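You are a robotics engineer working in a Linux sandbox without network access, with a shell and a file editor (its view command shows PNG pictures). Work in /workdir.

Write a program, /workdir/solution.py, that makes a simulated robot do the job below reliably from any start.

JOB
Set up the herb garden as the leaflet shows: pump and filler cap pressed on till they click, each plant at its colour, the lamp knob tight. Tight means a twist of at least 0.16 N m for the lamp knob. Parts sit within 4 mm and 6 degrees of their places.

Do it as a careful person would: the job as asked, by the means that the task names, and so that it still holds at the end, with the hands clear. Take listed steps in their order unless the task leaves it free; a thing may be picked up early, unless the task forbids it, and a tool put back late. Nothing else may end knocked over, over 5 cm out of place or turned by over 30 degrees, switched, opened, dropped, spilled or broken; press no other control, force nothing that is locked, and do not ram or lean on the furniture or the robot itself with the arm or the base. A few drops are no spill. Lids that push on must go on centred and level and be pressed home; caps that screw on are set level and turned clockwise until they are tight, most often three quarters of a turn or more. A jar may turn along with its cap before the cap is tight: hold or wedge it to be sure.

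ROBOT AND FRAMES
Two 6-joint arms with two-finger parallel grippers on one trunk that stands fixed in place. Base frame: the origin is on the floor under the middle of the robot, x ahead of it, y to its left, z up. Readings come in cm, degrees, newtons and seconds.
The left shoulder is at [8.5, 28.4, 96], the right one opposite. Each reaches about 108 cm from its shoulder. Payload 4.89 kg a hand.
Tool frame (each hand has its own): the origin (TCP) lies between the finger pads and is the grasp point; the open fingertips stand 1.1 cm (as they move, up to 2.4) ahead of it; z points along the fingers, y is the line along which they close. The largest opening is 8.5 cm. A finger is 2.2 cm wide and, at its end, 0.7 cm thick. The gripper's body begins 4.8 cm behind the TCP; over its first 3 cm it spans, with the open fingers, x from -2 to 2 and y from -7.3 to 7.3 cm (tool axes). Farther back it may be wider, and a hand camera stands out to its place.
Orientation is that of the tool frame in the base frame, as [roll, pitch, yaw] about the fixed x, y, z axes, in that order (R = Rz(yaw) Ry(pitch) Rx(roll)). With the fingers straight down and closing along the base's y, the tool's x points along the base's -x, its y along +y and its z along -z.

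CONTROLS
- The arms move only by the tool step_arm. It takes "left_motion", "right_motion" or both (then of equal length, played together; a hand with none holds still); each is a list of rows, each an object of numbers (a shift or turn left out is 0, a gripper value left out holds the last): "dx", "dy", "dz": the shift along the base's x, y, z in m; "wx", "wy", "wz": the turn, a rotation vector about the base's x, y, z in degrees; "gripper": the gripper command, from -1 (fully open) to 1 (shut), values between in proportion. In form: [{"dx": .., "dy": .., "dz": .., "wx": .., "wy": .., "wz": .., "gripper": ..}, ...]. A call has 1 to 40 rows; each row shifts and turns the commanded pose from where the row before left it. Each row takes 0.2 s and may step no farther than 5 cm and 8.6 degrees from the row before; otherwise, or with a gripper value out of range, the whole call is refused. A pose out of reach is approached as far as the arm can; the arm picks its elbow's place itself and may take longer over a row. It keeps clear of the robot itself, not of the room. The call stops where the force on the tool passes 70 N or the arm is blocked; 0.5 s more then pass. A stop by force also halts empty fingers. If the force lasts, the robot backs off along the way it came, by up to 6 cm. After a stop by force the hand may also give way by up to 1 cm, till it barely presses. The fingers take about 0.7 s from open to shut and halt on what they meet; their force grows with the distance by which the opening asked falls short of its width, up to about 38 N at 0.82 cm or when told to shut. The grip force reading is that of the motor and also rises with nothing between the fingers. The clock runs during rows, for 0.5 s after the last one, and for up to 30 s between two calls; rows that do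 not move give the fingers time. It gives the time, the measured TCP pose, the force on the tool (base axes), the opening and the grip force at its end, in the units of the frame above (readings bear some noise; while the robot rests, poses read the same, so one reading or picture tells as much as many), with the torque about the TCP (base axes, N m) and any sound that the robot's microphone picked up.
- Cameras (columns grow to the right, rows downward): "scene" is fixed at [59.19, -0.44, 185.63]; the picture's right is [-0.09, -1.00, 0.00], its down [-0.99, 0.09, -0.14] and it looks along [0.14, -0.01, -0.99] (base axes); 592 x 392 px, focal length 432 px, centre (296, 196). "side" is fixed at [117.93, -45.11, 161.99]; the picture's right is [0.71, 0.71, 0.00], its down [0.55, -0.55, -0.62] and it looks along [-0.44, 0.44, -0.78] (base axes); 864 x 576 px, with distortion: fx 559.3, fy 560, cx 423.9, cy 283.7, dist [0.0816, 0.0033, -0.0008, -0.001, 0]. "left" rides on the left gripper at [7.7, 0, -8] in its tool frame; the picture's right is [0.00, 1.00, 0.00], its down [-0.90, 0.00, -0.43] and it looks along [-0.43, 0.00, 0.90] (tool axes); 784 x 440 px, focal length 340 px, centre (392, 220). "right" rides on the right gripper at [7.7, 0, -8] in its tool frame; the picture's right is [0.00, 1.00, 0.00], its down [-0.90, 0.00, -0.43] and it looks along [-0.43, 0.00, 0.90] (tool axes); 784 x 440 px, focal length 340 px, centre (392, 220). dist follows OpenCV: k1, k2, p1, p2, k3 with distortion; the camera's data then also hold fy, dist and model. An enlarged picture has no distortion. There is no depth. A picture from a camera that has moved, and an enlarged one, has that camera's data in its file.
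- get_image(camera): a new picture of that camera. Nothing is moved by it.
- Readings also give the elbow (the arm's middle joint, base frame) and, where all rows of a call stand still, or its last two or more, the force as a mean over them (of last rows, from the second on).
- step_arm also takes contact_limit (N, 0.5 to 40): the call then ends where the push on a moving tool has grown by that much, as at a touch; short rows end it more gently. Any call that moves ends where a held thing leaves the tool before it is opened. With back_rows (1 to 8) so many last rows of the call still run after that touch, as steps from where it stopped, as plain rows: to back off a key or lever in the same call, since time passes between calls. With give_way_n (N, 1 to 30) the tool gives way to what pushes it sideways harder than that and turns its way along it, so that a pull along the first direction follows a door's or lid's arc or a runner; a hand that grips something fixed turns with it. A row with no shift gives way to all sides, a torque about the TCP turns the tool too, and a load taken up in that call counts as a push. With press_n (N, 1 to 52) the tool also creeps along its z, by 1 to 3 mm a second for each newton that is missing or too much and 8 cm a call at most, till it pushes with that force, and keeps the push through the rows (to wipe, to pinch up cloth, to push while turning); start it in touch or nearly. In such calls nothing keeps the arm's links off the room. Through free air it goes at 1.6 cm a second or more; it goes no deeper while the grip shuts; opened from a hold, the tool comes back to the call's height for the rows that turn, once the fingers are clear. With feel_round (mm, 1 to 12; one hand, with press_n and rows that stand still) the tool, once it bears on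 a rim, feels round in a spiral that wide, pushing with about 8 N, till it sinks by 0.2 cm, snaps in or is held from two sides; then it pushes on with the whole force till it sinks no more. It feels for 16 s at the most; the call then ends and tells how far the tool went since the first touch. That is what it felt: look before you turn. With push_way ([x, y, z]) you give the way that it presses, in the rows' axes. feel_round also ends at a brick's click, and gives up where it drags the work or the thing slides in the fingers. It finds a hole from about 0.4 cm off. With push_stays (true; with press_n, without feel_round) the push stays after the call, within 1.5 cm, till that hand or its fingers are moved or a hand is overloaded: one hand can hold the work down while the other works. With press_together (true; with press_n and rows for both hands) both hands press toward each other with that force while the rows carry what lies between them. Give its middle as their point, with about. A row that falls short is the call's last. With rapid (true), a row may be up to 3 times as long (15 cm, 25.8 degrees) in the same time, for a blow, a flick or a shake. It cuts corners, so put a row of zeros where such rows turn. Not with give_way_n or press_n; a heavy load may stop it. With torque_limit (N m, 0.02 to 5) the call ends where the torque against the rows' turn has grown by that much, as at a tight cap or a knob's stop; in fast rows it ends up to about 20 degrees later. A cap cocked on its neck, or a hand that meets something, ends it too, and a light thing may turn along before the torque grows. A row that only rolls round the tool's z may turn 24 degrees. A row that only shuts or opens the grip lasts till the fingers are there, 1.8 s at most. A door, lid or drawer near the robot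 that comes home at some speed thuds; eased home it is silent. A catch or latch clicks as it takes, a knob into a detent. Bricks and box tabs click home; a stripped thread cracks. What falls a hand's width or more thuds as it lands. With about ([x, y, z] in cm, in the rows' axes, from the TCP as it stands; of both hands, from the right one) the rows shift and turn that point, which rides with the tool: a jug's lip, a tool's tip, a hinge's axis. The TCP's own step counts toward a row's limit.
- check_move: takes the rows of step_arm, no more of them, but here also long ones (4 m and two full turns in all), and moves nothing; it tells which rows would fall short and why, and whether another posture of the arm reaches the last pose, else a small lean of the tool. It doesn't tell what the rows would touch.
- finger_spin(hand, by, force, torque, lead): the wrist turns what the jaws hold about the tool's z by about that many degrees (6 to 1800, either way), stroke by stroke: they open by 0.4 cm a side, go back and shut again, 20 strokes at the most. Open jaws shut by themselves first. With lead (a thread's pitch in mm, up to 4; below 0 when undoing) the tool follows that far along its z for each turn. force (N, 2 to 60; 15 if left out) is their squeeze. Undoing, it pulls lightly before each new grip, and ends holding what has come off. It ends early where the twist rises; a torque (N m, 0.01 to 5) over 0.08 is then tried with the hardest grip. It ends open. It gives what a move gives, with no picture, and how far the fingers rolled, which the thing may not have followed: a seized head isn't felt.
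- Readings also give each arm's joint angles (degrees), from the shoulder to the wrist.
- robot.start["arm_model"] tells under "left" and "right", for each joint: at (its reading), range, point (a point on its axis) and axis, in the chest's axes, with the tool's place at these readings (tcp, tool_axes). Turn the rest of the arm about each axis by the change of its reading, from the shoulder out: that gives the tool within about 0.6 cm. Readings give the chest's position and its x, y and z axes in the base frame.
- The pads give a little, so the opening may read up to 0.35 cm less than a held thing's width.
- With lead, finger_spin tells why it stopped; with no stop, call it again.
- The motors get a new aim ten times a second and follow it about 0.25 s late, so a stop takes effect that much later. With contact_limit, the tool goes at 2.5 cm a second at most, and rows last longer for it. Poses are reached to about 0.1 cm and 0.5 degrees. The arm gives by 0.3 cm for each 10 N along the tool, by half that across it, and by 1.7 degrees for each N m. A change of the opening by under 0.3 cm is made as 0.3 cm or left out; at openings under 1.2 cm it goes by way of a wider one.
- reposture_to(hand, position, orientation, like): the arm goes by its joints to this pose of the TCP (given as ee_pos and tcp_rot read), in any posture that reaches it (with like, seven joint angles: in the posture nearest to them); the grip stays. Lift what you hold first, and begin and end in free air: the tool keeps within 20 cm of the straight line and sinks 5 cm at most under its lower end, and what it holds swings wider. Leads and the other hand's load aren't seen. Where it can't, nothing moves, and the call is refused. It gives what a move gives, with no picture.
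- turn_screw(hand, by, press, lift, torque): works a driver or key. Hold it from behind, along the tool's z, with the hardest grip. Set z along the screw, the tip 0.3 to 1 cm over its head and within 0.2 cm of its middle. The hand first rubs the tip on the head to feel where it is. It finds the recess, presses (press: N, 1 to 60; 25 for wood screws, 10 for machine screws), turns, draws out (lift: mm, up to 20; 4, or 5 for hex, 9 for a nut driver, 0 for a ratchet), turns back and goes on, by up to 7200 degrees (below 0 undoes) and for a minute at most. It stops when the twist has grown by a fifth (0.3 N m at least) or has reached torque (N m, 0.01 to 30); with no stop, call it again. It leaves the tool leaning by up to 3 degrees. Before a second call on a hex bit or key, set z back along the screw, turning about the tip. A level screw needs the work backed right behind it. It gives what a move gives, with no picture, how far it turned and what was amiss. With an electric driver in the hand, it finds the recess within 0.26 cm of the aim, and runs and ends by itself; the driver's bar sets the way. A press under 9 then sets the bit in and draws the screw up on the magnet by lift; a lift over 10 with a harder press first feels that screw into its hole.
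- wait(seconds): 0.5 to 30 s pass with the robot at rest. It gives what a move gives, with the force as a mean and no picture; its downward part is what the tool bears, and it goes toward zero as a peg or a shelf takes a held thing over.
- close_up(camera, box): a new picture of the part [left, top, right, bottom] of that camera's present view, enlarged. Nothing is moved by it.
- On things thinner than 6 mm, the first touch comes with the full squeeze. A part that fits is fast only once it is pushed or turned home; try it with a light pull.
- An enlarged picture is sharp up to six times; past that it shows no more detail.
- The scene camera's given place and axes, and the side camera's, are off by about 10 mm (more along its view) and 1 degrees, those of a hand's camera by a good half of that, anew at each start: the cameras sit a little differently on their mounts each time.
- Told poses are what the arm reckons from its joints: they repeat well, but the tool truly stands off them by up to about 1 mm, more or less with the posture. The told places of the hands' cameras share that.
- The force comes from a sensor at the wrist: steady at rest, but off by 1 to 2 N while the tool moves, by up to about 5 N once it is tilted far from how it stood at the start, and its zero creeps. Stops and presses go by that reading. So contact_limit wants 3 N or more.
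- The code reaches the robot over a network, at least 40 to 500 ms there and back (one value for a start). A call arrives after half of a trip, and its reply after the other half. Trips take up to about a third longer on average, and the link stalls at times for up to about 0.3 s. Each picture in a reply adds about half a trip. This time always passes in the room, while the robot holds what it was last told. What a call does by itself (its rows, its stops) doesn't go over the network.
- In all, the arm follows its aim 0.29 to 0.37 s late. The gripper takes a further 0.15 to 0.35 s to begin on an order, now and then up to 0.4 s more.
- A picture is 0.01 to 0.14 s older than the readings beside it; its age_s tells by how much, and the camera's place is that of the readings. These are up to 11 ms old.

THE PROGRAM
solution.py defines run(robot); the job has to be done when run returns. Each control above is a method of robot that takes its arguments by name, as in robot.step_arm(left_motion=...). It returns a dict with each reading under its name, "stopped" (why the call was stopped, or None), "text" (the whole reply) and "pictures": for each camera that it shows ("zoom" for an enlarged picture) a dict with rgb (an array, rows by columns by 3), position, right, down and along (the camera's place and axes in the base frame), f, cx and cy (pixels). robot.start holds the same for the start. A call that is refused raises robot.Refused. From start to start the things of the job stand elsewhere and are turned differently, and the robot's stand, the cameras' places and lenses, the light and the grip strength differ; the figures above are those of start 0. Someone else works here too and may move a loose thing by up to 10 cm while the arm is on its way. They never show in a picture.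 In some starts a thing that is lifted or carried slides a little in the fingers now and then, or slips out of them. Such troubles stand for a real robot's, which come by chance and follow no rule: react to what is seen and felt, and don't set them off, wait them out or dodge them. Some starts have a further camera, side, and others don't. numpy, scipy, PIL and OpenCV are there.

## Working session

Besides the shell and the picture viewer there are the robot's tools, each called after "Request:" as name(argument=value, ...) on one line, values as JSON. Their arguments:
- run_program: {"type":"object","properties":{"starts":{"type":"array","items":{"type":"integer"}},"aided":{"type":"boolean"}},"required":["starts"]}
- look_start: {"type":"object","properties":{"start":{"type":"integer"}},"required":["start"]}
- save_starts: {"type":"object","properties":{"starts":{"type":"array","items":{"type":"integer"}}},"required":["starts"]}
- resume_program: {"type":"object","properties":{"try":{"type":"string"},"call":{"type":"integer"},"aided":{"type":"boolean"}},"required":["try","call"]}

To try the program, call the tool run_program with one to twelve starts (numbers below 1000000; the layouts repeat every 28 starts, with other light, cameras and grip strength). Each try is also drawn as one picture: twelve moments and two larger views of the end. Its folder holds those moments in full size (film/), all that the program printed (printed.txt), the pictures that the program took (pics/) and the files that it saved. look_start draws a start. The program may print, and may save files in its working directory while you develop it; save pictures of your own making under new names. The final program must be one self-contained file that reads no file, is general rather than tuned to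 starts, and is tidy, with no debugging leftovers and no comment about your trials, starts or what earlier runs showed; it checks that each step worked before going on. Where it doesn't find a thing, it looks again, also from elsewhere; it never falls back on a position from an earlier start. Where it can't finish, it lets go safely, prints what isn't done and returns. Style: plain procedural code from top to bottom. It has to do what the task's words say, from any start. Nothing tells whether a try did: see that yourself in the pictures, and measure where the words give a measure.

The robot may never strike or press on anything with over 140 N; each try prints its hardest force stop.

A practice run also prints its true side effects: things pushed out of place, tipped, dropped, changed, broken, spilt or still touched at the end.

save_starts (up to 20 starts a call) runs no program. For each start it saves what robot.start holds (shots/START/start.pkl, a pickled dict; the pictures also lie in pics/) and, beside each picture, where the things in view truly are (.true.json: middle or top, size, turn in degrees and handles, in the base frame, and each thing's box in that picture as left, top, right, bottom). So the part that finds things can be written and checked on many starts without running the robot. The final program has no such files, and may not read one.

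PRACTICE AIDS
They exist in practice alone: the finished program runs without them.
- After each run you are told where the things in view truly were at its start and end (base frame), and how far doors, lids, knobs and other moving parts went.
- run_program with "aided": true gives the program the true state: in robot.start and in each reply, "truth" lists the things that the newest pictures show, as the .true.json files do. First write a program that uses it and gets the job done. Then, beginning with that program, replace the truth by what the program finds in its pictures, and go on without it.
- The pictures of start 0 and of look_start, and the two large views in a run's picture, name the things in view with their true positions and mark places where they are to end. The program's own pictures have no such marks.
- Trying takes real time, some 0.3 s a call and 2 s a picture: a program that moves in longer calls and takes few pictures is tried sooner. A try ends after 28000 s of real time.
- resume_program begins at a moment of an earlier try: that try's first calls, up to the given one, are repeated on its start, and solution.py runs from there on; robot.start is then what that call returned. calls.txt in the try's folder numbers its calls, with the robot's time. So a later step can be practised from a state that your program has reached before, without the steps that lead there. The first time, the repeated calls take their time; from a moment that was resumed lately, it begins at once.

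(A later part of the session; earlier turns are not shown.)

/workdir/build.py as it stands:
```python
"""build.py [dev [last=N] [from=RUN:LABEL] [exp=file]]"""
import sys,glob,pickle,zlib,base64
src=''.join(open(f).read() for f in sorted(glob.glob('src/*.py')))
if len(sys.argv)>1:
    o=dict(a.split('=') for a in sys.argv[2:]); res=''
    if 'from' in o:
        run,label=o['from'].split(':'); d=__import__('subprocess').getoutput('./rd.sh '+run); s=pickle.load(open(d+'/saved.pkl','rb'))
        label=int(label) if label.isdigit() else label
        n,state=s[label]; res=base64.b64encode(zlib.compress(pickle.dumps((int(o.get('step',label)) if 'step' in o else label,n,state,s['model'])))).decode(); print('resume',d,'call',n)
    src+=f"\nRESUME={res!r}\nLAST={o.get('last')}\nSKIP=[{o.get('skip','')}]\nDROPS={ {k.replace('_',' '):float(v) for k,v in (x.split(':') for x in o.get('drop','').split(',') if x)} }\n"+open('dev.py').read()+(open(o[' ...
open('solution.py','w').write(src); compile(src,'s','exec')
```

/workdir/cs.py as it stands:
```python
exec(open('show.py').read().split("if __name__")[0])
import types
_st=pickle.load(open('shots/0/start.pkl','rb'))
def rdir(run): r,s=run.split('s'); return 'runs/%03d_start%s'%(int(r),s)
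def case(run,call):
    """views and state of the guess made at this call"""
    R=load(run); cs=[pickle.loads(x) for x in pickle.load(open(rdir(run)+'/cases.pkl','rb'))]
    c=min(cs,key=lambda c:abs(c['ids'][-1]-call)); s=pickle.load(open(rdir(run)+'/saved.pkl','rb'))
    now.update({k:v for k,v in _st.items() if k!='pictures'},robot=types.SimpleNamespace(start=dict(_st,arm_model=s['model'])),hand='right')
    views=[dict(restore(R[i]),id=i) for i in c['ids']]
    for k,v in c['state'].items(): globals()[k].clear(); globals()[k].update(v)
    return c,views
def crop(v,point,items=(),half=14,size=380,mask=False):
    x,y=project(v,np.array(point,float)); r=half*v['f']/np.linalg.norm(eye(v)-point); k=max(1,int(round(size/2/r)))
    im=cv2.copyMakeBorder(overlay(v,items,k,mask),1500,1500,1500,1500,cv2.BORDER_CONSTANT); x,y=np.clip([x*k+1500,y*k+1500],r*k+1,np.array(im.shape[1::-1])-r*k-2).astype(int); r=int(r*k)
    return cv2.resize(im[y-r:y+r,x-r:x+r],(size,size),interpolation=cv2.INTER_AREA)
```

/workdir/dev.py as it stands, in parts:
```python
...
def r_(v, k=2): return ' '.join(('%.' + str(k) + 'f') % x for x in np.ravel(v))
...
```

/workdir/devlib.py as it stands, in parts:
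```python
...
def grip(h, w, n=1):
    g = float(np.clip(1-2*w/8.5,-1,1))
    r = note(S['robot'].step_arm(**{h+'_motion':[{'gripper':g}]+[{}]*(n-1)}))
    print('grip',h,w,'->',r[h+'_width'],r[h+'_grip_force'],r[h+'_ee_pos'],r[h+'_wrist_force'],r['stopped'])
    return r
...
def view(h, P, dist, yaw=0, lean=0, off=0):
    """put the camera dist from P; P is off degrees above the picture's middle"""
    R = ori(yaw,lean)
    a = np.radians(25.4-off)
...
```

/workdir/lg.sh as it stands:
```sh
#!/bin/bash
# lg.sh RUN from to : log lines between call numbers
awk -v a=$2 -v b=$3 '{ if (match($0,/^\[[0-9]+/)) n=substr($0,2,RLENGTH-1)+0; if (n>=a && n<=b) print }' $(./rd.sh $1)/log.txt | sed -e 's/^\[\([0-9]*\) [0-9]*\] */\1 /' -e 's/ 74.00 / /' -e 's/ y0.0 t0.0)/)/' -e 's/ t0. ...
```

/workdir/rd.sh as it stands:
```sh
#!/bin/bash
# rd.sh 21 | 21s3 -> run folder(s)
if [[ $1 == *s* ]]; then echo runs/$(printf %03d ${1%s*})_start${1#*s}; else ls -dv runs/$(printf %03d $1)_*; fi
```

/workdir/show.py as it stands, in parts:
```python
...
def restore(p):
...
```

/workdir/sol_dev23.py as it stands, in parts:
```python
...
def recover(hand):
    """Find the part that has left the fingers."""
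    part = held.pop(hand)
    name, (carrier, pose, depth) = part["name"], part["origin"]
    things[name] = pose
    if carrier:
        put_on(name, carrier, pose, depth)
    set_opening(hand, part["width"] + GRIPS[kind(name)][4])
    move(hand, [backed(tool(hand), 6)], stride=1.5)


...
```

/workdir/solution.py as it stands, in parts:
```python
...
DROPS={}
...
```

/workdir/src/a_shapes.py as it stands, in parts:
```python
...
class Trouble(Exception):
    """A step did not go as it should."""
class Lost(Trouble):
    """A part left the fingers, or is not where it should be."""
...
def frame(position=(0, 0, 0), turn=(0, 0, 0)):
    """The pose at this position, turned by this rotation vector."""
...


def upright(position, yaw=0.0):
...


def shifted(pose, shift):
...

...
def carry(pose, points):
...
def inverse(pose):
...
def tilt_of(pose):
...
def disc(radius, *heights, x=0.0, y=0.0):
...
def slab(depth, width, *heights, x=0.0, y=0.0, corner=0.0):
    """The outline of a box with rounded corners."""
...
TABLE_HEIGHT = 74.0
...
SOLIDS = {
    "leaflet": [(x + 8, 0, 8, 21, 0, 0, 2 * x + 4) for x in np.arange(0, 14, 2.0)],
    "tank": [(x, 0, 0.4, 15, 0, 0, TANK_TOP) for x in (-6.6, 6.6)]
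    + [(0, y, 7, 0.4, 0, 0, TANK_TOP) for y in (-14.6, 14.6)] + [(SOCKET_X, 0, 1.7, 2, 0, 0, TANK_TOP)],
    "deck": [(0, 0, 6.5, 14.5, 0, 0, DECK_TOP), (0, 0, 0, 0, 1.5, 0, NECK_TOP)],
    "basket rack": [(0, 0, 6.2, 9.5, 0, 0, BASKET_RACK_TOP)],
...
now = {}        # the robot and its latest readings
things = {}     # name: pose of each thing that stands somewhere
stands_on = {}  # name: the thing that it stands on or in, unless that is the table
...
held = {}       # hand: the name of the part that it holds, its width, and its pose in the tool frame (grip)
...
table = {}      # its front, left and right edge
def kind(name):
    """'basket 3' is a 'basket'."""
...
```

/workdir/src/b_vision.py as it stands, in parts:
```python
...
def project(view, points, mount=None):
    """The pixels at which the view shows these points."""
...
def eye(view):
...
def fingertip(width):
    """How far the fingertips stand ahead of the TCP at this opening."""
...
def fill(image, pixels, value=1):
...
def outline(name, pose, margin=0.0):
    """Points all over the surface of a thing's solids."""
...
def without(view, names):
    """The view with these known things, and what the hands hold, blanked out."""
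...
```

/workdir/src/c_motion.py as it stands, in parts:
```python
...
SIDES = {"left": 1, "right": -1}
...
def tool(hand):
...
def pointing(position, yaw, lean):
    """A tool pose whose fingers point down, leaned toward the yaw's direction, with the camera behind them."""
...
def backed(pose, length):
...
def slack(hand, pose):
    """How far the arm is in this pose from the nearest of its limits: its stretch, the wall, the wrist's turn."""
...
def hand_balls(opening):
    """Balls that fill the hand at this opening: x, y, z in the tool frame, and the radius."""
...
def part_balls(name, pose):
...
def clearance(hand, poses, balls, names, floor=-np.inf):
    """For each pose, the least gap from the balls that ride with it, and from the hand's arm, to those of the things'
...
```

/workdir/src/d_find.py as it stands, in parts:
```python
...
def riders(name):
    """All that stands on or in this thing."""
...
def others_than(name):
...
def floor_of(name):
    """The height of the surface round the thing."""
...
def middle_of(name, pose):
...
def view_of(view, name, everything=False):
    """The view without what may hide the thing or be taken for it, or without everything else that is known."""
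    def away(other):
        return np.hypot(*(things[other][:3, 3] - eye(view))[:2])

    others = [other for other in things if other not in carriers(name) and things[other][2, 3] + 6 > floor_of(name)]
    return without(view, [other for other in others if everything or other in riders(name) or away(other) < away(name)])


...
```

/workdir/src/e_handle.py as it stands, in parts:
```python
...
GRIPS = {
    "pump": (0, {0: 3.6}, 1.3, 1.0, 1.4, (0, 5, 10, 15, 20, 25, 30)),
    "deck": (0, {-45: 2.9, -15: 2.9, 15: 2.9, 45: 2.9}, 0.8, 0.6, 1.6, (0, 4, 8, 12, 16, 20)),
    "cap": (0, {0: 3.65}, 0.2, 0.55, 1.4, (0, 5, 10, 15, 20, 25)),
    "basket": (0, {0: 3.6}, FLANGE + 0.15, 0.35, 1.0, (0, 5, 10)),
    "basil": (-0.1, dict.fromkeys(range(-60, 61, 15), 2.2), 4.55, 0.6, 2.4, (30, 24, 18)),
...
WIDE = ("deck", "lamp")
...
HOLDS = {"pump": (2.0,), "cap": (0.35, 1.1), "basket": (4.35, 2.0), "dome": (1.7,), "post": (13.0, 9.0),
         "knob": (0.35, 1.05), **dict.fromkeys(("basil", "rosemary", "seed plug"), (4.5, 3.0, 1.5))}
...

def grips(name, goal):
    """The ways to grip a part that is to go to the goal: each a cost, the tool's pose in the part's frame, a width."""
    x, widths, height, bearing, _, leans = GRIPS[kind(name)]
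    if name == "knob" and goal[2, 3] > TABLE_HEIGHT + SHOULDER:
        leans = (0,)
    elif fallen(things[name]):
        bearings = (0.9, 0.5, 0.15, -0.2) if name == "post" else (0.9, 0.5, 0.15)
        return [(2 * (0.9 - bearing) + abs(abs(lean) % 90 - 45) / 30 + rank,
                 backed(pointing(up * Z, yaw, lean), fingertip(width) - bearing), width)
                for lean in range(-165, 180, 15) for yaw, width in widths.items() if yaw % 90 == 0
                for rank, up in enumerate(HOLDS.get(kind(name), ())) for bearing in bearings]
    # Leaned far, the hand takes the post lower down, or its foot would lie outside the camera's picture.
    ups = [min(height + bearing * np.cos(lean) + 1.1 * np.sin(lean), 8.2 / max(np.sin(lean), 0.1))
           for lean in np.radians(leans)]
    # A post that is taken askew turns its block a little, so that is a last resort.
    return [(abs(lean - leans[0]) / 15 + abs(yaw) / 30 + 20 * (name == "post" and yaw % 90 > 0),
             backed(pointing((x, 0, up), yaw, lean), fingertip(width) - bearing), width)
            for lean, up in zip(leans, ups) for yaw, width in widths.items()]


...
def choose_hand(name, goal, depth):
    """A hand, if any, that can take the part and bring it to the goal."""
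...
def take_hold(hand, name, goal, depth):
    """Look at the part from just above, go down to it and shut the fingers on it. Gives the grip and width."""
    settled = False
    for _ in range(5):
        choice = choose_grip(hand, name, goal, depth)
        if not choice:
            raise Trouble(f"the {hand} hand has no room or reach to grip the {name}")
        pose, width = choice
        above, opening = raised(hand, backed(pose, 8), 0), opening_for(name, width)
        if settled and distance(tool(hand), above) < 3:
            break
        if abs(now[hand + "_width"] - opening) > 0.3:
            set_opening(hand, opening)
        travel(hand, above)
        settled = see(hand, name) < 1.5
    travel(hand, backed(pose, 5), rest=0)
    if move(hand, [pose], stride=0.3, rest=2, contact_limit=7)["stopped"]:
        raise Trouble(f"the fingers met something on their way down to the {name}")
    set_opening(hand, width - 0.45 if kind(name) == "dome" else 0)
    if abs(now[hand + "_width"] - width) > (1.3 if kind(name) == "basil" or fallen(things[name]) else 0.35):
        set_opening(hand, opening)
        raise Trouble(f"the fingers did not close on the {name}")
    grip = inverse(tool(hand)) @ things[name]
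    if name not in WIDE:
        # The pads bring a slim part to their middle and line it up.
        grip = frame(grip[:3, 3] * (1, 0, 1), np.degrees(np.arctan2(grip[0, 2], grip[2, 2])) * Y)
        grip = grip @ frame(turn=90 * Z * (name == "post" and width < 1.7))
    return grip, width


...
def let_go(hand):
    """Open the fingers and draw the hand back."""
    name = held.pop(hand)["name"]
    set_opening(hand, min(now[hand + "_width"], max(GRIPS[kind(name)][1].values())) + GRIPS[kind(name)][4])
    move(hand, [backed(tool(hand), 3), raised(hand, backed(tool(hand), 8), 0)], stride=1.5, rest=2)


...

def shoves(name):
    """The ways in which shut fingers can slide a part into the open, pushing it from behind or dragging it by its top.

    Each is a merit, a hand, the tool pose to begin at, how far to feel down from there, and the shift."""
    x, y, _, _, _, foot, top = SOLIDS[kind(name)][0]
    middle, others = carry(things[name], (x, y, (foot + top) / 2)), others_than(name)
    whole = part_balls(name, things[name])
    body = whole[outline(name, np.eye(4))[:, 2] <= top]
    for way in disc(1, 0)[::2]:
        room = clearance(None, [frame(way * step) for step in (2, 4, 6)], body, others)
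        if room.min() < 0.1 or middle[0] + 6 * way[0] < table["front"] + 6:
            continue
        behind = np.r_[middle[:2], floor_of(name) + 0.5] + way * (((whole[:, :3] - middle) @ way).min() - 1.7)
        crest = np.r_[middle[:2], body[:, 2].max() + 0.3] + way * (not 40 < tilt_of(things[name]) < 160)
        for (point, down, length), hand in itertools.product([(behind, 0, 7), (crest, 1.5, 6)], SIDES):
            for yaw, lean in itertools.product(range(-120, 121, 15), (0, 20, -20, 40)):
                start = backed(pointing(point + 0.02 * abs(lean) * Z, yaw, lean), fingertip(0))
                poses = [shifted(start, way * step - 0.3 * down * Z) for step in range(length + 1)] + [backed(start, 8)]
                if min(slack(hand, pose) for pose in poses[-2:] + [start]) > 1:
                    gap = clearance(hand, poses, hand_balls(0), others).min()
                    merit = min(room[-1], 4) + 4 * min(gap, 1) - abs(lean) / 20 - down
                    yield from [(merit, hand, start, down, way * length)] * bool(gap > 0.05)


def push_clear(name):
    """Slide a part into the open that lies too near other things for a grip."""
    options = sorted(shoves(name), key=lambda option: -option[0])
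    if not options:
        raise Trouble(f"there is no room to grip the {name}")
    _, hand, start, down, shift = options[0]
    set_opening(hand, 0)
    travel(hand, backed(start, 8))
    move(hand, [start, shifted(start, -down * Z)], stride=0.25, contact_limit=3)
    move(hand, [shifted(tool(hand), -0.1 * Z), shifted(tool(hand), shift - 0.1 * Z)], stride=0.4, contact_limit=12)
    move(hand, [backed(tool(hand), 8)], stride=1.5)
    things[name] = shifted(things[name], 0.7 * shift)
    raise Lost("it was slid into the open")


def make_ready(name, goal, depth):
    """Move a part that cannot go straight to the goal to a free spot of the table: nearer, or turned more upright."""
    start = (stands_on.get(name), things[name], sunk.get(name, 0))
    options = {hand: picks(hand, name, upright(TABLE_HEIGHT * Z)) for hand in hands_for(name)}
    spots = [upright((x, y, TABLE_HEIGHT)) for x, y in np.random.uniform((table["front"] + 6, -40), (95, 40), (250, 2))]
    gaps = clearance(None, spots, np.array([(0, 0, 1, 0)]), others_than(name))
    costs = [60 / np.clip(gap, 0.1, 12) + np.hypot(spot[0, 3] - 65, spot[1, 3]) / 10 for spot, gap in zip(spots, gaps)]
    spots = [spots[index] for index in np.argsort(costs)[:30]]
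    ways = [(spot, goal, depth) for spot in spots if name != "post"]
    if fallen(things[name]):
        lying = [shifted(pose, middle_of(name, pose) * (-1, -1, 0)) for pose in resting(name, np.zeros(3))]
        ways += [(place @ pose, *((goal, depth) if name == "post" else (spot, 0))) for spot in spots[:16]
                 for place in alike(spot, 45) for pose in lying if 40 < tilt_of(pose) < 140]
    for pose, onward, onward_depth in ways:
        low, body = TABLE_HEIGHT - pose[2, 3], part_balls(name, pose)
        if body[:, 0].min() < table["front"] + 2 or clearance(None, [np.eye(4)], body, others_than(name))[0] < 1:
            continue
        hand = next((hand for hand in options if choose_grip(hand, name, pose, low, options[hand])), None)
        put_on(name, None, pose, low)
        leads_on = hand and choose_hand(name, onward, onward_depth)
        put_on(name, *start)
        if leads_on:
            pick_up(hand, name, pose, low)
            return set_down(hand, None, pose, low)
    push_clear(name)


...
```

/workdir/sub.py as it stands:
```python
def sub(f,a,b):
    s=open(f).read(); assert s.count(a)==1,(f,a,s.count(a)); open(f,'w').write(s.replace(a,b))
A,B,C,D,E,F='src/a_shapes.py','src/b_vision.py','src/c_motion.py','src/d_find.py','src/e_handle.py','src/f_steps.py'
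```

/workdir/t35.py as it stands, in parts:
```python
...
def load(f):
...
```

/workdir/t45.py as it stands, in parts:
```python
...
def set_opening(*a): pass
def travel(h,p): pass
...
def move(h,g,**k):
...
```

View /workdir/v/a.png

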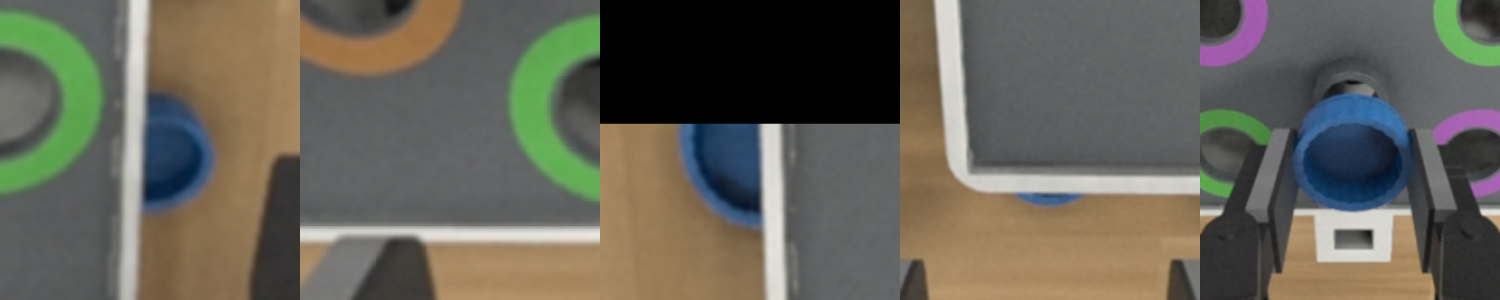

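```bash
cd /workdir && cat > e13.py <<'EOF'
from sub import *
sub(D,'''    return without(view, [other for other in others if everything or other in riders(name) or away(other) < away(name)])
''','''    view = without(view, [other for other in others if everything or other in riders(name) or away(other) < away(name)])
    if stands_on.get(name) == "tank" and floor_of(name) < TABLE_HEIGHT + 2:
        # The walls on the camera's side hide what lies on the tank's bottom.
        for x, y, hx, hy, _, foot, top in SOLIDS["tank"][:4]:
            if carry(inverse(things["tank"]), eye(view)) @ (x, y, 0) > x * x + y * y:
                fill(view["free"], project(view, carry(things["tank"], slab(2 * hx, 2 * hy, foot, top, x=x, y=y))), 0)
    return view
''')
sub(E,'''def grips(name, goal):''','''def rough_grips(name):
    """Grips from above, lengthwise or askew, on a short part that has fallen over. They only serve to move it."""
    body, middle = outline(name, things[name]), middle_of(name, things[name])
    for yaw in range(-135, 136, 15):
        across = upright((0, 0, 0), yaw)[:3, 1]
        low, high = np.percentile((body - middle) @ across, (0, 100))
        if abs(things[name][:3, 2] @ across) > 0.35 and high - low < 6:
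            pose = backed(pointing(middle + across * (low + high) / 2, yaw, 0), fingertip(high - low) - 0.5)
            yield 10 + high - low, inverse(things[name]) @ pose, high - low


def grips(name, goal):''')
sub(E,'''for rank, up in enumerate(HOLDS.get(kind(name), ())) for bearing in bearings]
''','''for rank, up in enumerate(HOLDS.get(kind(name), ())) for bearing in bearings] + list(rough_grips(name))
''')
sub(E,'''    if name not in WIDE:
        # The pads''','''    if name not in WIDE and abs(grip[1, 2]) < 0.35:
        # The pads''')
sub(E,'''    name = held.pop(hand)["name"]
    set_opening(hand, min(now[hand + "_width"], max(GRIPS[kind(name)][1].values())) + GRIPS[kind(name)][4])
''','''    part = held.pop(hand)
    set_opening(hand, min(now[hand + "_width"], part["width"]) + GRIPS[kind(part["name"])][4])
''')
sub(E,'''for pose in lying if 40 < tilt_of(pose) < 140]
''','''for pose in lying if 40 < tilt_of(pose) < 140]
        # As a last resort, a part that lies hemmed in is laid in the open as it is.
        as_it_is = shifted(things[name], -np.r_[middle_of(name, things[name])[:2], floor_of(name)])
        hemmed_in = not any(pick[0] < 10 for hand in options for pick in options[hand])
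        ways += [(spot @ as_it_is, None, 0) for spot in spots if hemmed_in]
''')
sub(E,'''leads_on = hand and choose_hand(name, onward, onward_depth)''','''leads_on = hand and (onward is None or choose_hand(name, onward, onward_depth))''')
sub(E,'''shifted(tool(hand), -0.1 * Z), shifted(tool(hand), shift - 0.1 * Z)], stride=0.4, contact_limit=12)''','''shifted(tool(hand), -0.15 * Z), shifted(tool(hand), shift - 0.15 * Z)], stride=0.4, contact_limit=12)''')
EOF
python3 e13.py && python3 lint.py; sed -i "s/m=re.match(r'\\\\\[(\\\\d+) \\\\d+\\\\\] (DROP|PRINT) (\[a-z \]\*\[a-z\])( \\\\d)?(?: row|: it slipped|: it was pushed)',l)/m=re.match(r'\\\\[(\\\\d+) \\\\d+\\\\] (DROP|PRINT) ([a-z ]*[a-z])( \\\\d)?(?: row|: it slipped|: it was pushed|: it was slid)',l)/" ev.py; grep -n "it was slid" ev.py; time python3 ev.py a 59s19:59,59s8:59,59s8:72,57s8:59,57s19:59
```

```text
unused top ['run']
disc unused set() undefined {'y', 'x'} shadows set()
slab unused set() undefined {'y', 'corner', 'x'} shadows set()
12:            m=re.match(r'\[(\d+) \d+\] (DROP|PRINT) ([a-z ]*[a-z])( \d)?(?: row|: it slipped|: it was pushed|: it was slid)',l)
57s8:59 pump was 0.59 now 1.13 (next 0.43) tank [86.9 -5.  75.9] t141 moved 2.0  69s
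57s19:59 pump was 1.60 now 1.65 (next 0.37) tank [87.  -6.7 77.3] t0 moved 0.0  74s
59s19:59 pump was 0.80 now 1.21 (next 0.36) tank [83.6  5.7 76.5] t140 moved 0.0  69s
59s8:59 pump was 1.36 now 1.42 (next 0.33) tank [88.5 -6.5 76.6] t88 moved 0.1  68s
59s8:72 pump was 0.68 now 1.08 (next 0.25) tank [86.3 -6.9 76.6] t92 moved 0.1  57s
real	3m19.897s
user	4m43.264s
sys	0m4.952s
```

```bash
cd /workdir && time python3 t45.py 59s19:59,59s8:59,59s8:72,57s8:59,58s3:302,58s21:265,58s7:300; grep -n "def lower(" -A8 src/e_handle.py | head -12
```

```text
59s19 59 pump tank [83.6  5.7 76.5] t140 picks [2, 0] direct None
   via left [ 78.2 -16.7  78.1] 140
59s8 59 pump tank [88.5 -6.5 76.6] t88 picks [0, 0] direct None
   push left [array([88.4, -6.6, 81.4]), array([88.4, -6.6, 79.9])] y-75 l20 {'stride': 0.25, 'contact_limit': 3}
   push left [array([ 0. ,  0. , -0.2]), array([ 1.6,  5.8, -0.2])] y0 l0 {'stride': 0.4, 'contact_limit': 12}
   it was slid into the open 16s
59s8 72 pump tank [86.3 -6.9 76.6] t92 picks [0, 0] direct None
   push left [array([86.4, -6.9, 81.4]), array([86.4, -6.9, 79.9])] y-90 l20 {'stride': 0.25, 'contact_limit': 3}
   push left [array([ 0. ,  0. , -0.2]), array([ 3. ,  5.2, -0.2])] y28 l15 {'stride': 0.4, 'contact_limit': 12}
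   it was slid into the open 14s
57s8 59 pump tank [86.9 -5.  75.9] t141 picks [0, 0] direct None
   push left [array([87.2, -4.6, 82. ]), array([87.2, -4.6, 80.5])] y-90 l20 {'stride': 0.25, 'contact_limit': 3}
   push left [array([ 0. ,  0. , -0.2]), array([ 3. ,  5.2, -0.2])] y0 l0 {'stride': 0.4, 'contact_limit': 12}
   it was slid into the open 13s
58s3 302 basil 2 plant rack [93.  36.7 78.6] t85 picks [0, 0] direct None
   there is no room to grip the basil 2 3s
58s21 265 basil 2 None [76.3 30.5 75.2] t85 picks [0, 0] direct None
   push left [array([77.2, 28.7, 79.3]), array([77.2, 28.7, 77.8])] y-0 l20 {'stride': 0.25, 'contact_limit': 3}
   push left [array([ 0. ,  0. , -0.2]), array([ 3. , -5.2, -0.2])] y95 l0 {'stride': 0.4, 'contact_limit': 12}
   it was slid into the open 8s
58s7 300 rosemary 2 None [61.9  0.5 75.1] t88 picks [0, 0] direct None
   there is no room to grip the rosemary 2 18s
230:def lower(hand, goal, height, force=4):
231-    """Come down on the goal from this height till the part touches. Gives how much too high it then stands."""
232-    move(hand, [shifted(goal, height * Z)], stride=1.5, rest=2)
233-    way = [shifted(goal, (height - 0.1) * Z), shifted(goal, -0.7 * Z)]
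234-    if not move(hand, way, stride=max(0.12, height / 32), contact_limit=force)["stopped"]:
235-        raise Trouble("it met nothing at its place")
236-    return tool(hand)[2, 3] - goal[2, 3]
237-
238-
real	1m25.965s
user	1m5.877s
sys	0m0.712s
```

```bash
cd /workdir && cat > e14.py <<'EOF'
from sub import *
s=open(E).read()
a=s.index('def shoves(name):'); b=s.index('def make_ready(')
s=s[:a]+'''def shoves(name):
    """The ways in which shut fingers can slide a part into the open, pushing it from behind or dragging it by its top.

    Each is a merit, a hand, the tool pose to begin at, the shift, and whether it drags."""
    x, y, _, _, _, foot, top = SOLIDS[kind(name)][0]
    middle, others = carry(things[name], (x, y, (foot + top) / 2)), others_than(name)
    whole, rolls = part_balls(name, things[name]), 40 < tilt_of(things[name]) < 160
    body = whole[outline(name, np.eye(4))[:, 2] <= top]
    for way in disc(1, 0)[::2]:
        room = clearance(None, [frame(way * step) for step in (2, 4, 6)], body, others)
        if room.min() < 0.1 or middle[0] + 6 * way[0] < table["front"] + 6:
            continue
        behind = np.r_[middle[:2], floor_of(name) + 0.5] + way * (((whole[:, :3] - middle) @ way).min() - 1.7)
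        crest = np.r_[middle[:2], body[:, 2].max() + 0.3] + way * (not rolls)
        # A part that can roll is best dragged along its axis.
        awkward = 1.5 + 8 * rolls * abs(np.cross(way, things[name][:3, 2])[2])
        for drags, hand, yaw, lean in itertools.product((0, 1), SIDES, range(-120, 121, 15), (0, 20, -20, 40)):
            start = backed(pointing((crest if drags else behind) + 0.02 * abs(lean) * Z, yaw, lean), fingertip(0))
            poses = [shifted(start, way * step - 0.4 * drags * Z) for step in range(8 - drags)] + [backed(start, 8)]
            if min(slack(hand, pose) for pose in poses[-2:] + [start]) > 1:
                gap = clearance(hand, poses, hand_balls(0), others).min()
                merit = min(room[-1], 4) + 4 * min(gap, 1) - abs(lean) / 20 - drags * awkward
                yield from [(merit, hand, start, way * (7 - drags), drags)] * bool(gap > 0.05)


def push_clear(name):
    """Slide a part into the open that lies too near other things for a grip."""
    options = sorted(shoves(name), key=lambda option: -option[0])
    if not options:
        raise Trouble(f"there is no room to grip the {name}")
    _, hand, start, shift, drags = options[0]
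    set_opening(hand, 0)
    travel(hand, backed(start, 8))
    move(hand, [start], stride=0.4, contact_limit=4)
    force = {"press_n": 4, "push_way": [0, 0, -1]} if drags else {"contact_limit": 8}
    move(hand, [tool(hand)] * 6 + [shifted(tool(hand), shift)], stride=0.4, **force)
    move(hand, [backed(tool(hand), 8)], stride=1.5)
    things[name] = shifted(things[name], 0.7 * shift)
    raise Lost("it was slid into the open")


'''+s[b:]
open(E,'w').write(s)
sub(E,'''-np.r_[middle_of(name, things[name])[:2], floor_of(name)])''','''-np.r_[middle_of(name, things[name])[:2], lowest])''')
sub(E,'''        as_it_is = ''','''        lowest = outline(name, things[name])[:, 2].min()
        as_it_is = ''')
EOF
python3 e14.py && python3 lint.py; cat > exp_d3.py <<'EOF'

_run2 = run
def run(robot):
    global KEEP
    KEEP = True
    r = np.random.RandomState(int(abs(robot.start['right_ee_pos'][0] * 1000 + robot.start['left_ee_pos'][1] * 77)) % 99991 + 5)
    DROPS['pump'] = r.uniform(0.6, 0.9)
    _run2(robot)
_recover = recover; _tries = {}
def recover(hand, name, homes):
    _tries[name] = _tries.get(name, 0) + 1
    if _tries[name] > 4 or _tries.get((name, 'no')): raise Trouble('enough')
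    try: return _recover(hand, name, homes)
    except Trouble as e:
        if 'not found again' in str(e): _tries[name, 'no'] = 1
        raise
EOF
python3 build.py dev last=2 exp=exp_d3.py
```

```text
unused top ['run']
disc unused set() undefined {'y', 'x'} shadows set()
slab unused set() undefined {'corner', 'y', 'x'} shadows set()
```

Request:
run_program(starts=[19,8,5,16], aided=true)

```text
start 19: the program ran to its end; ended at 451 s after 123 calls; force stops 0; side effects: none; picture: runs/060_start19/film.png
truly, at the start (base frame, cm): garden tank middle [89.6, 5.6, 78.1], turned -84.0 degrees; planting deck middle [70.5, 4.4, 75.1], turned -90.0 degrees; grow basket middle [69.8, 44.3, 76.9], turned -77.0 degrees; purple basil seedling middle [95.7, 42.4, 78.8], turned -73.0 degrees; grow basket middle [71.2, 38.2, 76.9], turned -77.0 degrees; purple basil seedling middle [93.5, 28.7, 78.8], turned -23.0 degrees; grow basket middle [72.7, 32.2, 76.9], turned -77.0 degrees; rosemary seedling middle [99.4, 30.5, 79.9], turned 27.0 degrees; grow basket middle [75.9, 45.7, 76.9], turned -77.0 degrees; rosemary seedling middle [91.7, 34.6, 79.9], turned 77.0 degrees; grow basket middle [77.3, 39.6, 76.9], turned -77.0 degrees; seed plug middle [89.8, 40.5, 77.2], turned 127.0 degrees; grow basket middle [78.7, 33.6, 76.9], turned -77.0 degrees; seed plug middle [97.6, 36.4, 77.2], turned 177.0 degrees; clear dome middle [98.3, -17.1, 75.8], turned -85.0 degrees; clear dome middle [91.9, -18.2, 75.8], turned -82.0 degrees
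truly, at the end (base frame, cm): garden tank middle [98.9, 6.5, 78.1], turned -87.0 degrees; planting deck middle [70.5, 4.4, 75.1], turned -90.0 degrees; grow basket middle [69.8, 44.3, 76.9], turned -77.0 degrees; purple basil seedling middle [95.7, 42.4, 78.8], turned -73.0 degrees; grow basket middle [71.2, 38.2, 76.9], turned -77.0 degrees; purple basil seedling middle [93.5, 28.7, 78.8], turned -23.0 degrees; grow basket middle [72.7, 32.2, 76.9], turned -77.0 degrees; rosemary seedling middle [99.4, 30.5, 79.9], turned 27.0 degrees; grow basket middle [75.9, 45.7, 76.9], turned -77.0 degrees; rosemary seedling middle [91.7, 34.6, 79.9], turned 77.0 degrees; grow basket middle [77.3, 39.6, 76.9], turned -77.0 degrees; seed plug middle [89.8, 40.5, 77.2], turned 127.0 degrees; grow basket middle [78.7, 33.6, 76.9], turned -77.0 degrees; seed plug middle [97.6, 36.4, 77.2], turned 177.0 degrees; clear dome middle [98.3, -17.1, 75.8], turned -85.0 degrees; clear dome middle [91.9, -18.2, 75.8], turned -82.0 degrees
pump: dropped for practice
pump: it was slid into the open
pump: it is not seen at its place
The herb garden is set up.

start 8: the program ran to its end; ended at 311 s after 90 calls; force stops 0; side effects: none; picture: runs/060_start8/film.png
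truly, at the start (base frame, cm): garden tank middle [91.3, 5.0, 78.1], turned -85.0 degrees; planting deck middle [68.1, 3.9, 75.1], turned -90.0 degrees; grow basket middle [66.5, 42.7, 76.9], turned -91.0 degrees; purple basil seedling middle [92.9, 40.1, 78.8], turned -106.0 degrees; grow basket middle [66.4, 36.5, 76.9], turned -91.0 degrees; purple basil seedling middle [83.5, 30.0, 78.8], turned -56.0 degrees; grow basket middle [66.2, 30.3, 76.9], turned -91.0 degrees; rosemary seedling middle [89.4, 28.2, 79.9], turned -6.0 degrees; grow basket middle [72.7, 42.6, 76.9], turned -91.0 degrees; rosemary seedling middle [85.2, 35.9, 79.9], turned 44.0 degrees; grow basket middle [72.6, 36.4, 76.9], turned -91.0 degrees; seed plug middle [87.0, 41.9, 77.2], turned 94.0 degrees; grow basket middle [72.4, 30.2, 76.9], turned -91.0 degrees; seed plug middle [91.2, 34.2, 77.2], turned 144.0 degrees; clear dome middle [91.1, -18.3, 75.8], turned -109.0 degrees; clear dome middle [95.8, -27.5, 75.8], turned -103.0 degrees
truly, at the end (base frame, cm): garden tank middle [91.3, 5.0, 78.1], turned -85.0 degrees; planting deck middle [68.1, 3.9, 75.1], turned -90.0 degrees; grow basket middle [66.5, 42.7, 76.9], turned -91.0 degrees; purple basil seedling middle [92.9, 40.1, 78.8], turned -106.0 degrees; grow basket middle [66.4, 36.5, 76.9], turned -91.0 degrees; purple basil seedling middle [83.5, 30.0, 78.8], turned -56.0 degrees; grow basket middle [66.2, 30.3, 76.9], turned -91.0 degrees; rosemary seedling middle [89.4, 28.2, 79.9], turned -6.0 degrees; grow basket middle [72.7, 42.6, 76.9], turned -91.0 degrees; rosemary seedling middle [85.2, 35.9, 79.9], turned 44.0 degrees; grow basket middle [72.6, 36.4, 76.9], turned -91.0 degrees; seed plug middle [87.0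, 41.9, 77.2], turned 94.0 degrees; grow basket middle [72.4, 30.2, 76.9], turned -91.0 degrees; seed plug middle [91.2, 34.2, 77.2], turned 144.0 degrees; clear dome middle [91.1, -18.3, 75.8], turned -109.0 degrees; clear dome middle [95.8, -27.5, 75.8], turned -103.0 degrees
pump: dropped for practice
pump: it was slid into the open
The herb garden is set up.

start 5: the program ran to its end; ended at 399 s after 109 calls; force stops 0; side effects: none; picture: runs/060_start5/film.png
truly, at the start (base frame, cm): garden tank middle [91.0, 4.0, 78.1], turned -91.0 degrees; planting deck middle [71.0, 3.1, 75.1], turned -85.0 degrees; grow basket middle [70.2, 36.8, 76.9], turned -94.0 degrees; purple basil seedling middle [92.4, 37.0, 78.8], turned -91.0 degrees; grow basket middle [69.7, 30.6, 76.9], turned -94.0 degrees; purple basil seedling middle [85.9, 24.8, 78.8], turned -41.0 degrees; grow basket middle [69.3, 24.4, 76.9], turned -94.0 degrees; rosemary seedling middle [92.1, 24.6, 79.9], turned 9.0 degrees; grow basket middle [76.4, 36.3, 76.9], turned -94.0 degrees; rosemary seedling middle [86.1, 31.0, 79.9], turned 59.0 degrees; grow basket middle [75.9, 30.2, 76.9], turned -94.0 degrees; seed plug middle [86.2, 37.2, 77.2], turned 109.0 degrees; grow basket middle [75.5, 24.0, 76.9], turned -94.0 degrees; seed plug middle [92.3, 30.8, 77.2], turned 159.0 degrees; clear dome middle [92.9, -17.9, 75.8], turned -105.0 degrees; clear dome middle [92.9, -26.0, 75.8], turned -100.0 degrees
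truly, at the end (base frame, cm): garden tank middle [97.3, 4.1, 78.1], turned -94.0 degrees; planting deck middle [71.0, 3.1, 75.1], turned -85.0 degrees; grow basket middle [70.2, 36.8, 76.9], turned -94.0 degrees; purple basil seedling middle [92.4, 37.0, 78.8], turned -91.0 degrees; grow basket middle [69.7, 30.6, 76.9], turned -94.0 degrees; purple basil seedling middle [85.9, 24.8, 78.8], turned -41.0 degrees; grow basket middle [69.3, 24.4, 76.9], turned -94.0 degrees; rosemary seedling middle [92.1, 24.6, 79.9], turned 9.0 degrees; grow basket middle [76.4, 36.3, 76.9], turned -94.0 degrees; rosemary seedling middle [86.1, 31.0, 79.9], turned 59.0 degrees; grow basket middle [75.9, 30.2, 76.9], turned -94.0 degrees; seed plug middle [86.2, 37.2, 77.2], turned 109.0 degrees; grow basket middle [75.5, 24.0, 76.9], turned -94.0 degrees; seed plug middle [92.3, 30.8, 77.2], turned 159.0 degrees; clear dome middle [92.9, -17.9, 75.8], turned -105.0 degrees; clear dome middle [92.9, -26.0, 75.8], turned -100.0 degrees
pump: dropped for practice
pump: it was slid into the open
pump: it is not seen at its place
The herb garden is set up.

start 16: the program ran to its end; ended at 238 s after 77 calls; force stops 0; side effects: none; picture: runs/060_start16/film.png
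truly, at the start (base frame, cm): garden tank middle [91.6, 5.8, 78.1], turned -93.0 degrees; planting deck middle [69.9, 0.3, 75.1], turned -93.0 degrees; grow basket middle [71.1, 43.1, 76.9], turned -84.0 degrees; purple basil seedling middle [96.1, 43.3, 78.8], turned -97.0 degrees; grow basket middle [71.7, 36.9, 76.9], turned -84.0 degrees; purple basil seedling middle [88.5, 31.7, 78.8], turned -47.0 degrees; grow basket middle [72.4, 30.8, 76.9], turned -84.0 degrees; rosemary seedling middle [94.7, 31.0, 79.9], turned 3.0 degrees; grow basket middle [77.2, 43.8, 76.9], turned -84.0 degrees; rosemary seedling middle [89.2, 37.9, 79.9], turned 53.0 degrees; grow basket middle [77.9, 37.6, 76.9], turned -84.0 degrees; seed plug middle [89.9, 44.0, 77.2], turned 103.0 degrees; grow basket middle [78.6, 31.5, 76.9], turned -84.0 degrees; seed plug middle [95.4, 37.2, 77.2], turned 153.0 degrees; clear dome middle [92.5, -14.4, 75.8], turned -86.0 degrees; clear dome middle [101.1, -20.0, 75.8], turned -93.0 degrees
truly, at the end (base frame, cm): garden tank middle [91.6, 5.8, 78.1], turned -93.0 degrees; planting deck middle [69.9, 0.3, 75.1], turned -93.0 degrees; grow basket middle [71.1, 43.1, 76.9], turned -84.0 degrees; purple basil seedling middle [96.1, 43.3, 78.8], turned -97.0 degrees; grow basket middle [71.7, 36.9, 76.9], turned -84.0 degrees; purple basil seedling middle [88.5, 31.7, 78.8], turned -47.0 degrees; grow basket middle [72.4, 30.8, 76.9], turned -84.0 degrees; rosemary seedling middle [94.7, 31.0, 79.9], turned 3.0 degrees; grow basket middle [77.2, 43.8, 76.9], turned -84.0 degrees; rosemary seedling middle [89.2, 37.9, 79.9], turned 53.0 degrees; grow basket middle [77.9, 37.6, 76.9], turned -84.0 degrees; seed plug middle [89.9, 44.0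, 77.2], turned 103.0 degrees; grow basket middle [78.6, 31.5, 76.9], turned -84.0 degrees; seed plug middle [95.4, 37.2, 77.2], turned 153.0 degrees; clear dome middle [92.5, -14.4, 75.8], turned -86.0 degrees; clear dome middle [101.1, -20.0, 75.8], turned -93.0 degrees
pump: dropped for practice
The herb garden is set up.
```

```bash
cd /workdir && for r in 60s19 60s5 60s8; do echo == $r; ./lg.sh $r 59 112 190 | grep -E "^[0-9]+ (\. |GUESS|FALLEN|PRINT|MOVED|HOLD|TRUTH garden|lower)" | grep -v "^[0-9]* \. [0-9]* . [-0-9. ]* y[-0-9.]* l[0-9.]* F [-0-9. ]* M [-0-9. ]* w [0-9.]*  *$" | cut -c1-190; done
```

```text
== 60s19
59 GUESS 130s 1.23 tank 102.0 7.9 76.1 t90 | 1.22 tank 102.0 7.9 76.1 t90 | 1.20 tank 102.0 7.9 76.1 t90
59 FALLEN pump True tank mid 102.0 7.9 76.1 tilt 90 floor 74.3
63 . 20 l 99.70 8.28 81.09 y-0.0 l40.0 F -1.0 0.3 -0.6 M -0.03 -0.19 0.02 w 0.0 {'contact_limit': 4} 
64 . 21 l 94.48 11.16 80.83 y-0.1 l40.5 F 1.9 -1.2 5.7 M 0.03 -0.17 0.07 w 0.0 {'press_n': 4} 
65 PRINT pump: it was slid into the open
72 GUESS 79s 1.22 tank 96.2 10.7 76.6 t91 | 1.22 tank 96.2 10.7 76.6 t91 | 1.18 tank 96.2 10.7 76.6 t91
72 FALLEN pump True tank mid 96.2 10.7 76.6 tilt 91 floor 74.3
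77 . 19 l 95.52 11.76 78.66 y-30.4 l20.3 F 1.5 0.7 0.0 M -0.07 0.19 -0.04 w 5.04 {'contact_limit': 7} 
78 HOLD pump 95.52 11.77 78.53 y-30 l20 slack 2.1 w 3.53
83 . 17 l 75.82 -18.51 77.91 y45.2 l21.2 F 0.2 0.7 0.7 M -0.09 -0.02 0.01 w 3.53 {'contact_limit': 4} STOP 15 (left) as much as was asked; the commanded pose now lies on the row's line, as f
83 lower: high by 0.01
91 . 19 r 77.26 -17.84 76.99 y-135.5 l30.0 F -1.4 -0.2 2.4 M 0.14 -0.30 0.11 w 5.04 {'contact_limit': 7} 
92 HOLD pump 77.26 -17.83 77.00 y-135 l30 slack 4.9 w 3.6
98 . 17 r 79.12 -16.80 76.99 y89.8 l57.8 F -1.1 -1.1 3.2 M 0.27 -0.17 0.26 w 3.55 {'contact_limit': 4} STOP 14 (right) as much as was asked; the commanded pose now lies on the row's line, as
98 lower: high by 0.12
104 . 19 r 78.54 -17.96 77.78 y0.4 l29.9 F -0.5 -0.5 -1.8 M 0.07 -0.17 0.09 w 4.92 {'contact_limit': 7} 
105 HOLD pump 78.54 -17.97 77.79 y0 l30 slack 19.8 w 3.55
110 . 24 r 96.59 6.27 78.73 y17.5 l30.0 F 0.7 0.1 -0.1 M 0.05 -0.02 0.04 w 3.53 {'contact_limit': 6} STOP 22 (right) as much as was asked; the commanded pose now lies on the row's line, as f
110 lower: high by 0.13
111 . 10 r 96.57 6.23 78.57 y17.4 l30.9 F -13.0 -7.3 32.3 M -0.06 0.16 -0.01 w 3.53 {'press_n': 32} heard: snap
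== 60s5
59 GUESS 132s 1.19 tank 99.7 -1.1 76.7 t93 | 1.16 tank 99.7 -1.1 76.6 t93 | 1.05 tank 100.1 -1.2 76.1 t90
59 FALLEN pump True tank mid 99.7 -1.1 76.7 tilt 93 floor 74.3
63 . 20 l 97.75 -0.29 81.49 y-0.1 l40.3 F -1.4 1.1 -0.8 M -0.14 -0.19 -0.10 w 0.0 {'contact_limit': 4} 
64 . 21 l 94.94 4.81 78.50 y0.0 l39.8 F 5.1 -3.6 3.6 M 0.14 0.28 0.03 w 0.0 {'press_n': 4} 
65 PRINT pump: it was slid into the open
72 GUESS 73s 1.24 tank 99.0 -0.9 76.7 t92 | 1.23 tank 99.0 -0.9 76.7 t91 | 1.22 tank 99.0 -0.9 76.7 t91
72 FALLEN pump True tank mid 99.0 -0.9 76.7 tilt 92 floor 74.3
77 . 19 l 97.96 -0.62 78.22 y-8.8 l44.9 F -1.9 2.3 -0.9 M -0.23 -0.28 -0.27 w 6.26 {'contact_limit': 7} 
78 HOLD pump 97.96 -0.62 78.16 y-9 l45 slack 1.7 w 4.83
83 . 16 l 83.07 14.15 77.74 y-70.6 l29.0 F -0.6 -1.2 1.2 M 0.17 0.01 0.11 w 4.83 {'contact_limit': 4} STOP 13 (left) as much as was asked; the commanded pose now lies on the row's line, as f
83 lower: high by 0.16
90 . 19 l 82.78 12.72 76.58 y-135.4 l60.1 F -1.7 5.2 -1.1 M -0.26 -0.26 -0.64 w 5.0 {'contact_limit': 7} 
91 HOLD pump 82.78 12.71 76.50 y-135 l60 slack 4.6 w 3.6
96 . 23 l 94.83 4.22 78.15 y-3.7 l30.9 F -1.5 0.3 -0.5 M -0.07 -0.21 -0.02 w 3.6 {'contact_limit': 6} STOP 18 (left) as much as was asked; the commanded pose now lies on the row's line, as f
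96 lower: high by 0.19
97 . 10 l 94.96 4.22 77.30 y-3.6 l32.3 F -5.9 3.6 29.3 M -0.04 -0.31 -0.04 w 3.6 {'press_n': 32} heard: snap
101 PRINT pump: it is not seen at its place
108 GUESS 72s 1.49 tank 95.6 4.2 77.3 t0 | 1.49 tank 95.6 4.2 77.3 t0 | 1.48 tank 95.6 4.2 77.3 t0
108 FALLEN pump True tank mid 95.6 4.2 77.3 tilt 0 floor 74.8
108 PRINT The herb garden is set up.
== 60s8
59 GUESS 106s 1.56 tank 88.1 -4.4 77.3 t0 | 1.56 tank 88.1 -4.4 77.3 t0 | 1.56 tank 88.1 -4.4 77.3 t0
59 FALLEN pump True tank mid 88.1 -4.4 77.3 tilt 0 floor 74.8
63 . 20 l 88.38 -2.55 81.16 y-90.1 l20.4 F 0.1 0.5 1.1 M -0.04 -0.02 -0.03 w 0.0 {'contact_limit': 4} 
64 . 21 l 89.86 3.27 79.16 y-90.1 l20.4 F -0.2 0.0 0.2 M 0.02 -0.03 -0.01 w 0.0 {'press_n': 4} 
65 PRINT pump: it was slid into the open
72 GUESS 71s 1.61 tank 88.3 -3.9 77.3 t0 | 1.61 tank 88.3 -3.9 77.3 t0 | 1.61 tank 88.3 -3.9 77.3 t0
72 FALLEN pump True tank mid 88.3 -3.9 77.3 tilt 0 floor 74.8
78 . 19 r 87.83 -3.83 78.69 y-13.4 l15.0 F 0.4 1.5 0.3 M -0.22 0.04 -0.03 w 5.0 {'contact_limit': 7} 
79 HOLD pump 87.83 -3.83 78.74 y-13 l15 slack 6.9 w 3.56
84 . 23 r 89.12 4.73 78.83 y4.6 l15.2 F -1.0 1.8 1.3 M -0.24 -0.16 -0.05 w 3.56 {'contact_limit': 6} STOP 20 (right) as much as was asked; the commanded pose now lies on the row's line, as f
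84 lower: high by 0.12
85 . 10 r 89.24 4.76 78.20 y4.0 l15.8 F -5.6 -2.0 28.0 M -0.25 -0.06 -0.07 w 3.52 {'press_n': 32} heard: snap
89 PRINT The herb garden is set up.
```

```bash
cd /workdir && for r in 60s19 60s5; do grep -E "MOVED|TRUTH garden" $(./rd.sh $r)/log.txt | cut -c1-120; done; ./lg.sh 60s5 99 101 | cut -c1-130; grep -l "not seen at" runs/0{4,5}*/printed.txt | head -20; cat > t49.py <<'EOF'
exec(open('cs.py').read())
c,views=case('60s5',108); R=load('60s5')
v=dict(restore(R[101]),id=101); p=things['pump']
ims=[crop(v,p[:3,3],[('pump',p,0)],half=12,size=400),crop(view_of(v,'pump'),p[:3,3],[('pump',p,0)],half=12,size=400,mask=True)]
cv2.imwrite('v/a.png',np.hstack(ims))
EOF
python3 t49.py
```

```text
[55 154]     TRUTH garden tank [98.9, 6.5, 78.1] -87.0 tilt 0
[55 145]     TRUTH garden tank [97.5, 4.0, 78.1] -94.0 tilt 0
99 . 1 l 94.97 4.22 77.29 y-3.6 l31.9 F -1.3 0.7 -0.4 M -0.11 -0.16 -0.05 w 4.97  
100 . 8 l 90.65 4.43 82.86 y-3.7 l31.0 F -1.1 0.7 -1.0 M -0.11 -0.20 -0.05 w 4.93  
101 fit tank  (95.70 4.06 y-3.3) q0.60 d -0.03 -0.03 0.00
101 SEARCH tank reach 1 s0.18 (95.73 3.84 y-3.6)
101 fit tank  (95.70 4.06 y-3.3) q0.60 d -0.03 0.22 0.00
101 fit pump  (95.73 4.09 74.80 y-3.6) q0.00 d 0.00 0.00 0.00
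101 SEARCH pump reach 1.5 s0.00 (94.23 2.59 74.80 y-3.6)
101 fit pump  (94.23 2.59 74.80 y-3.6) q0.00 d 0.00 0.00 0.00
101 PRINT pump: it is not seen at its place
runs/040_start55/printed.txt
runs/057_start16/printed.txt
```

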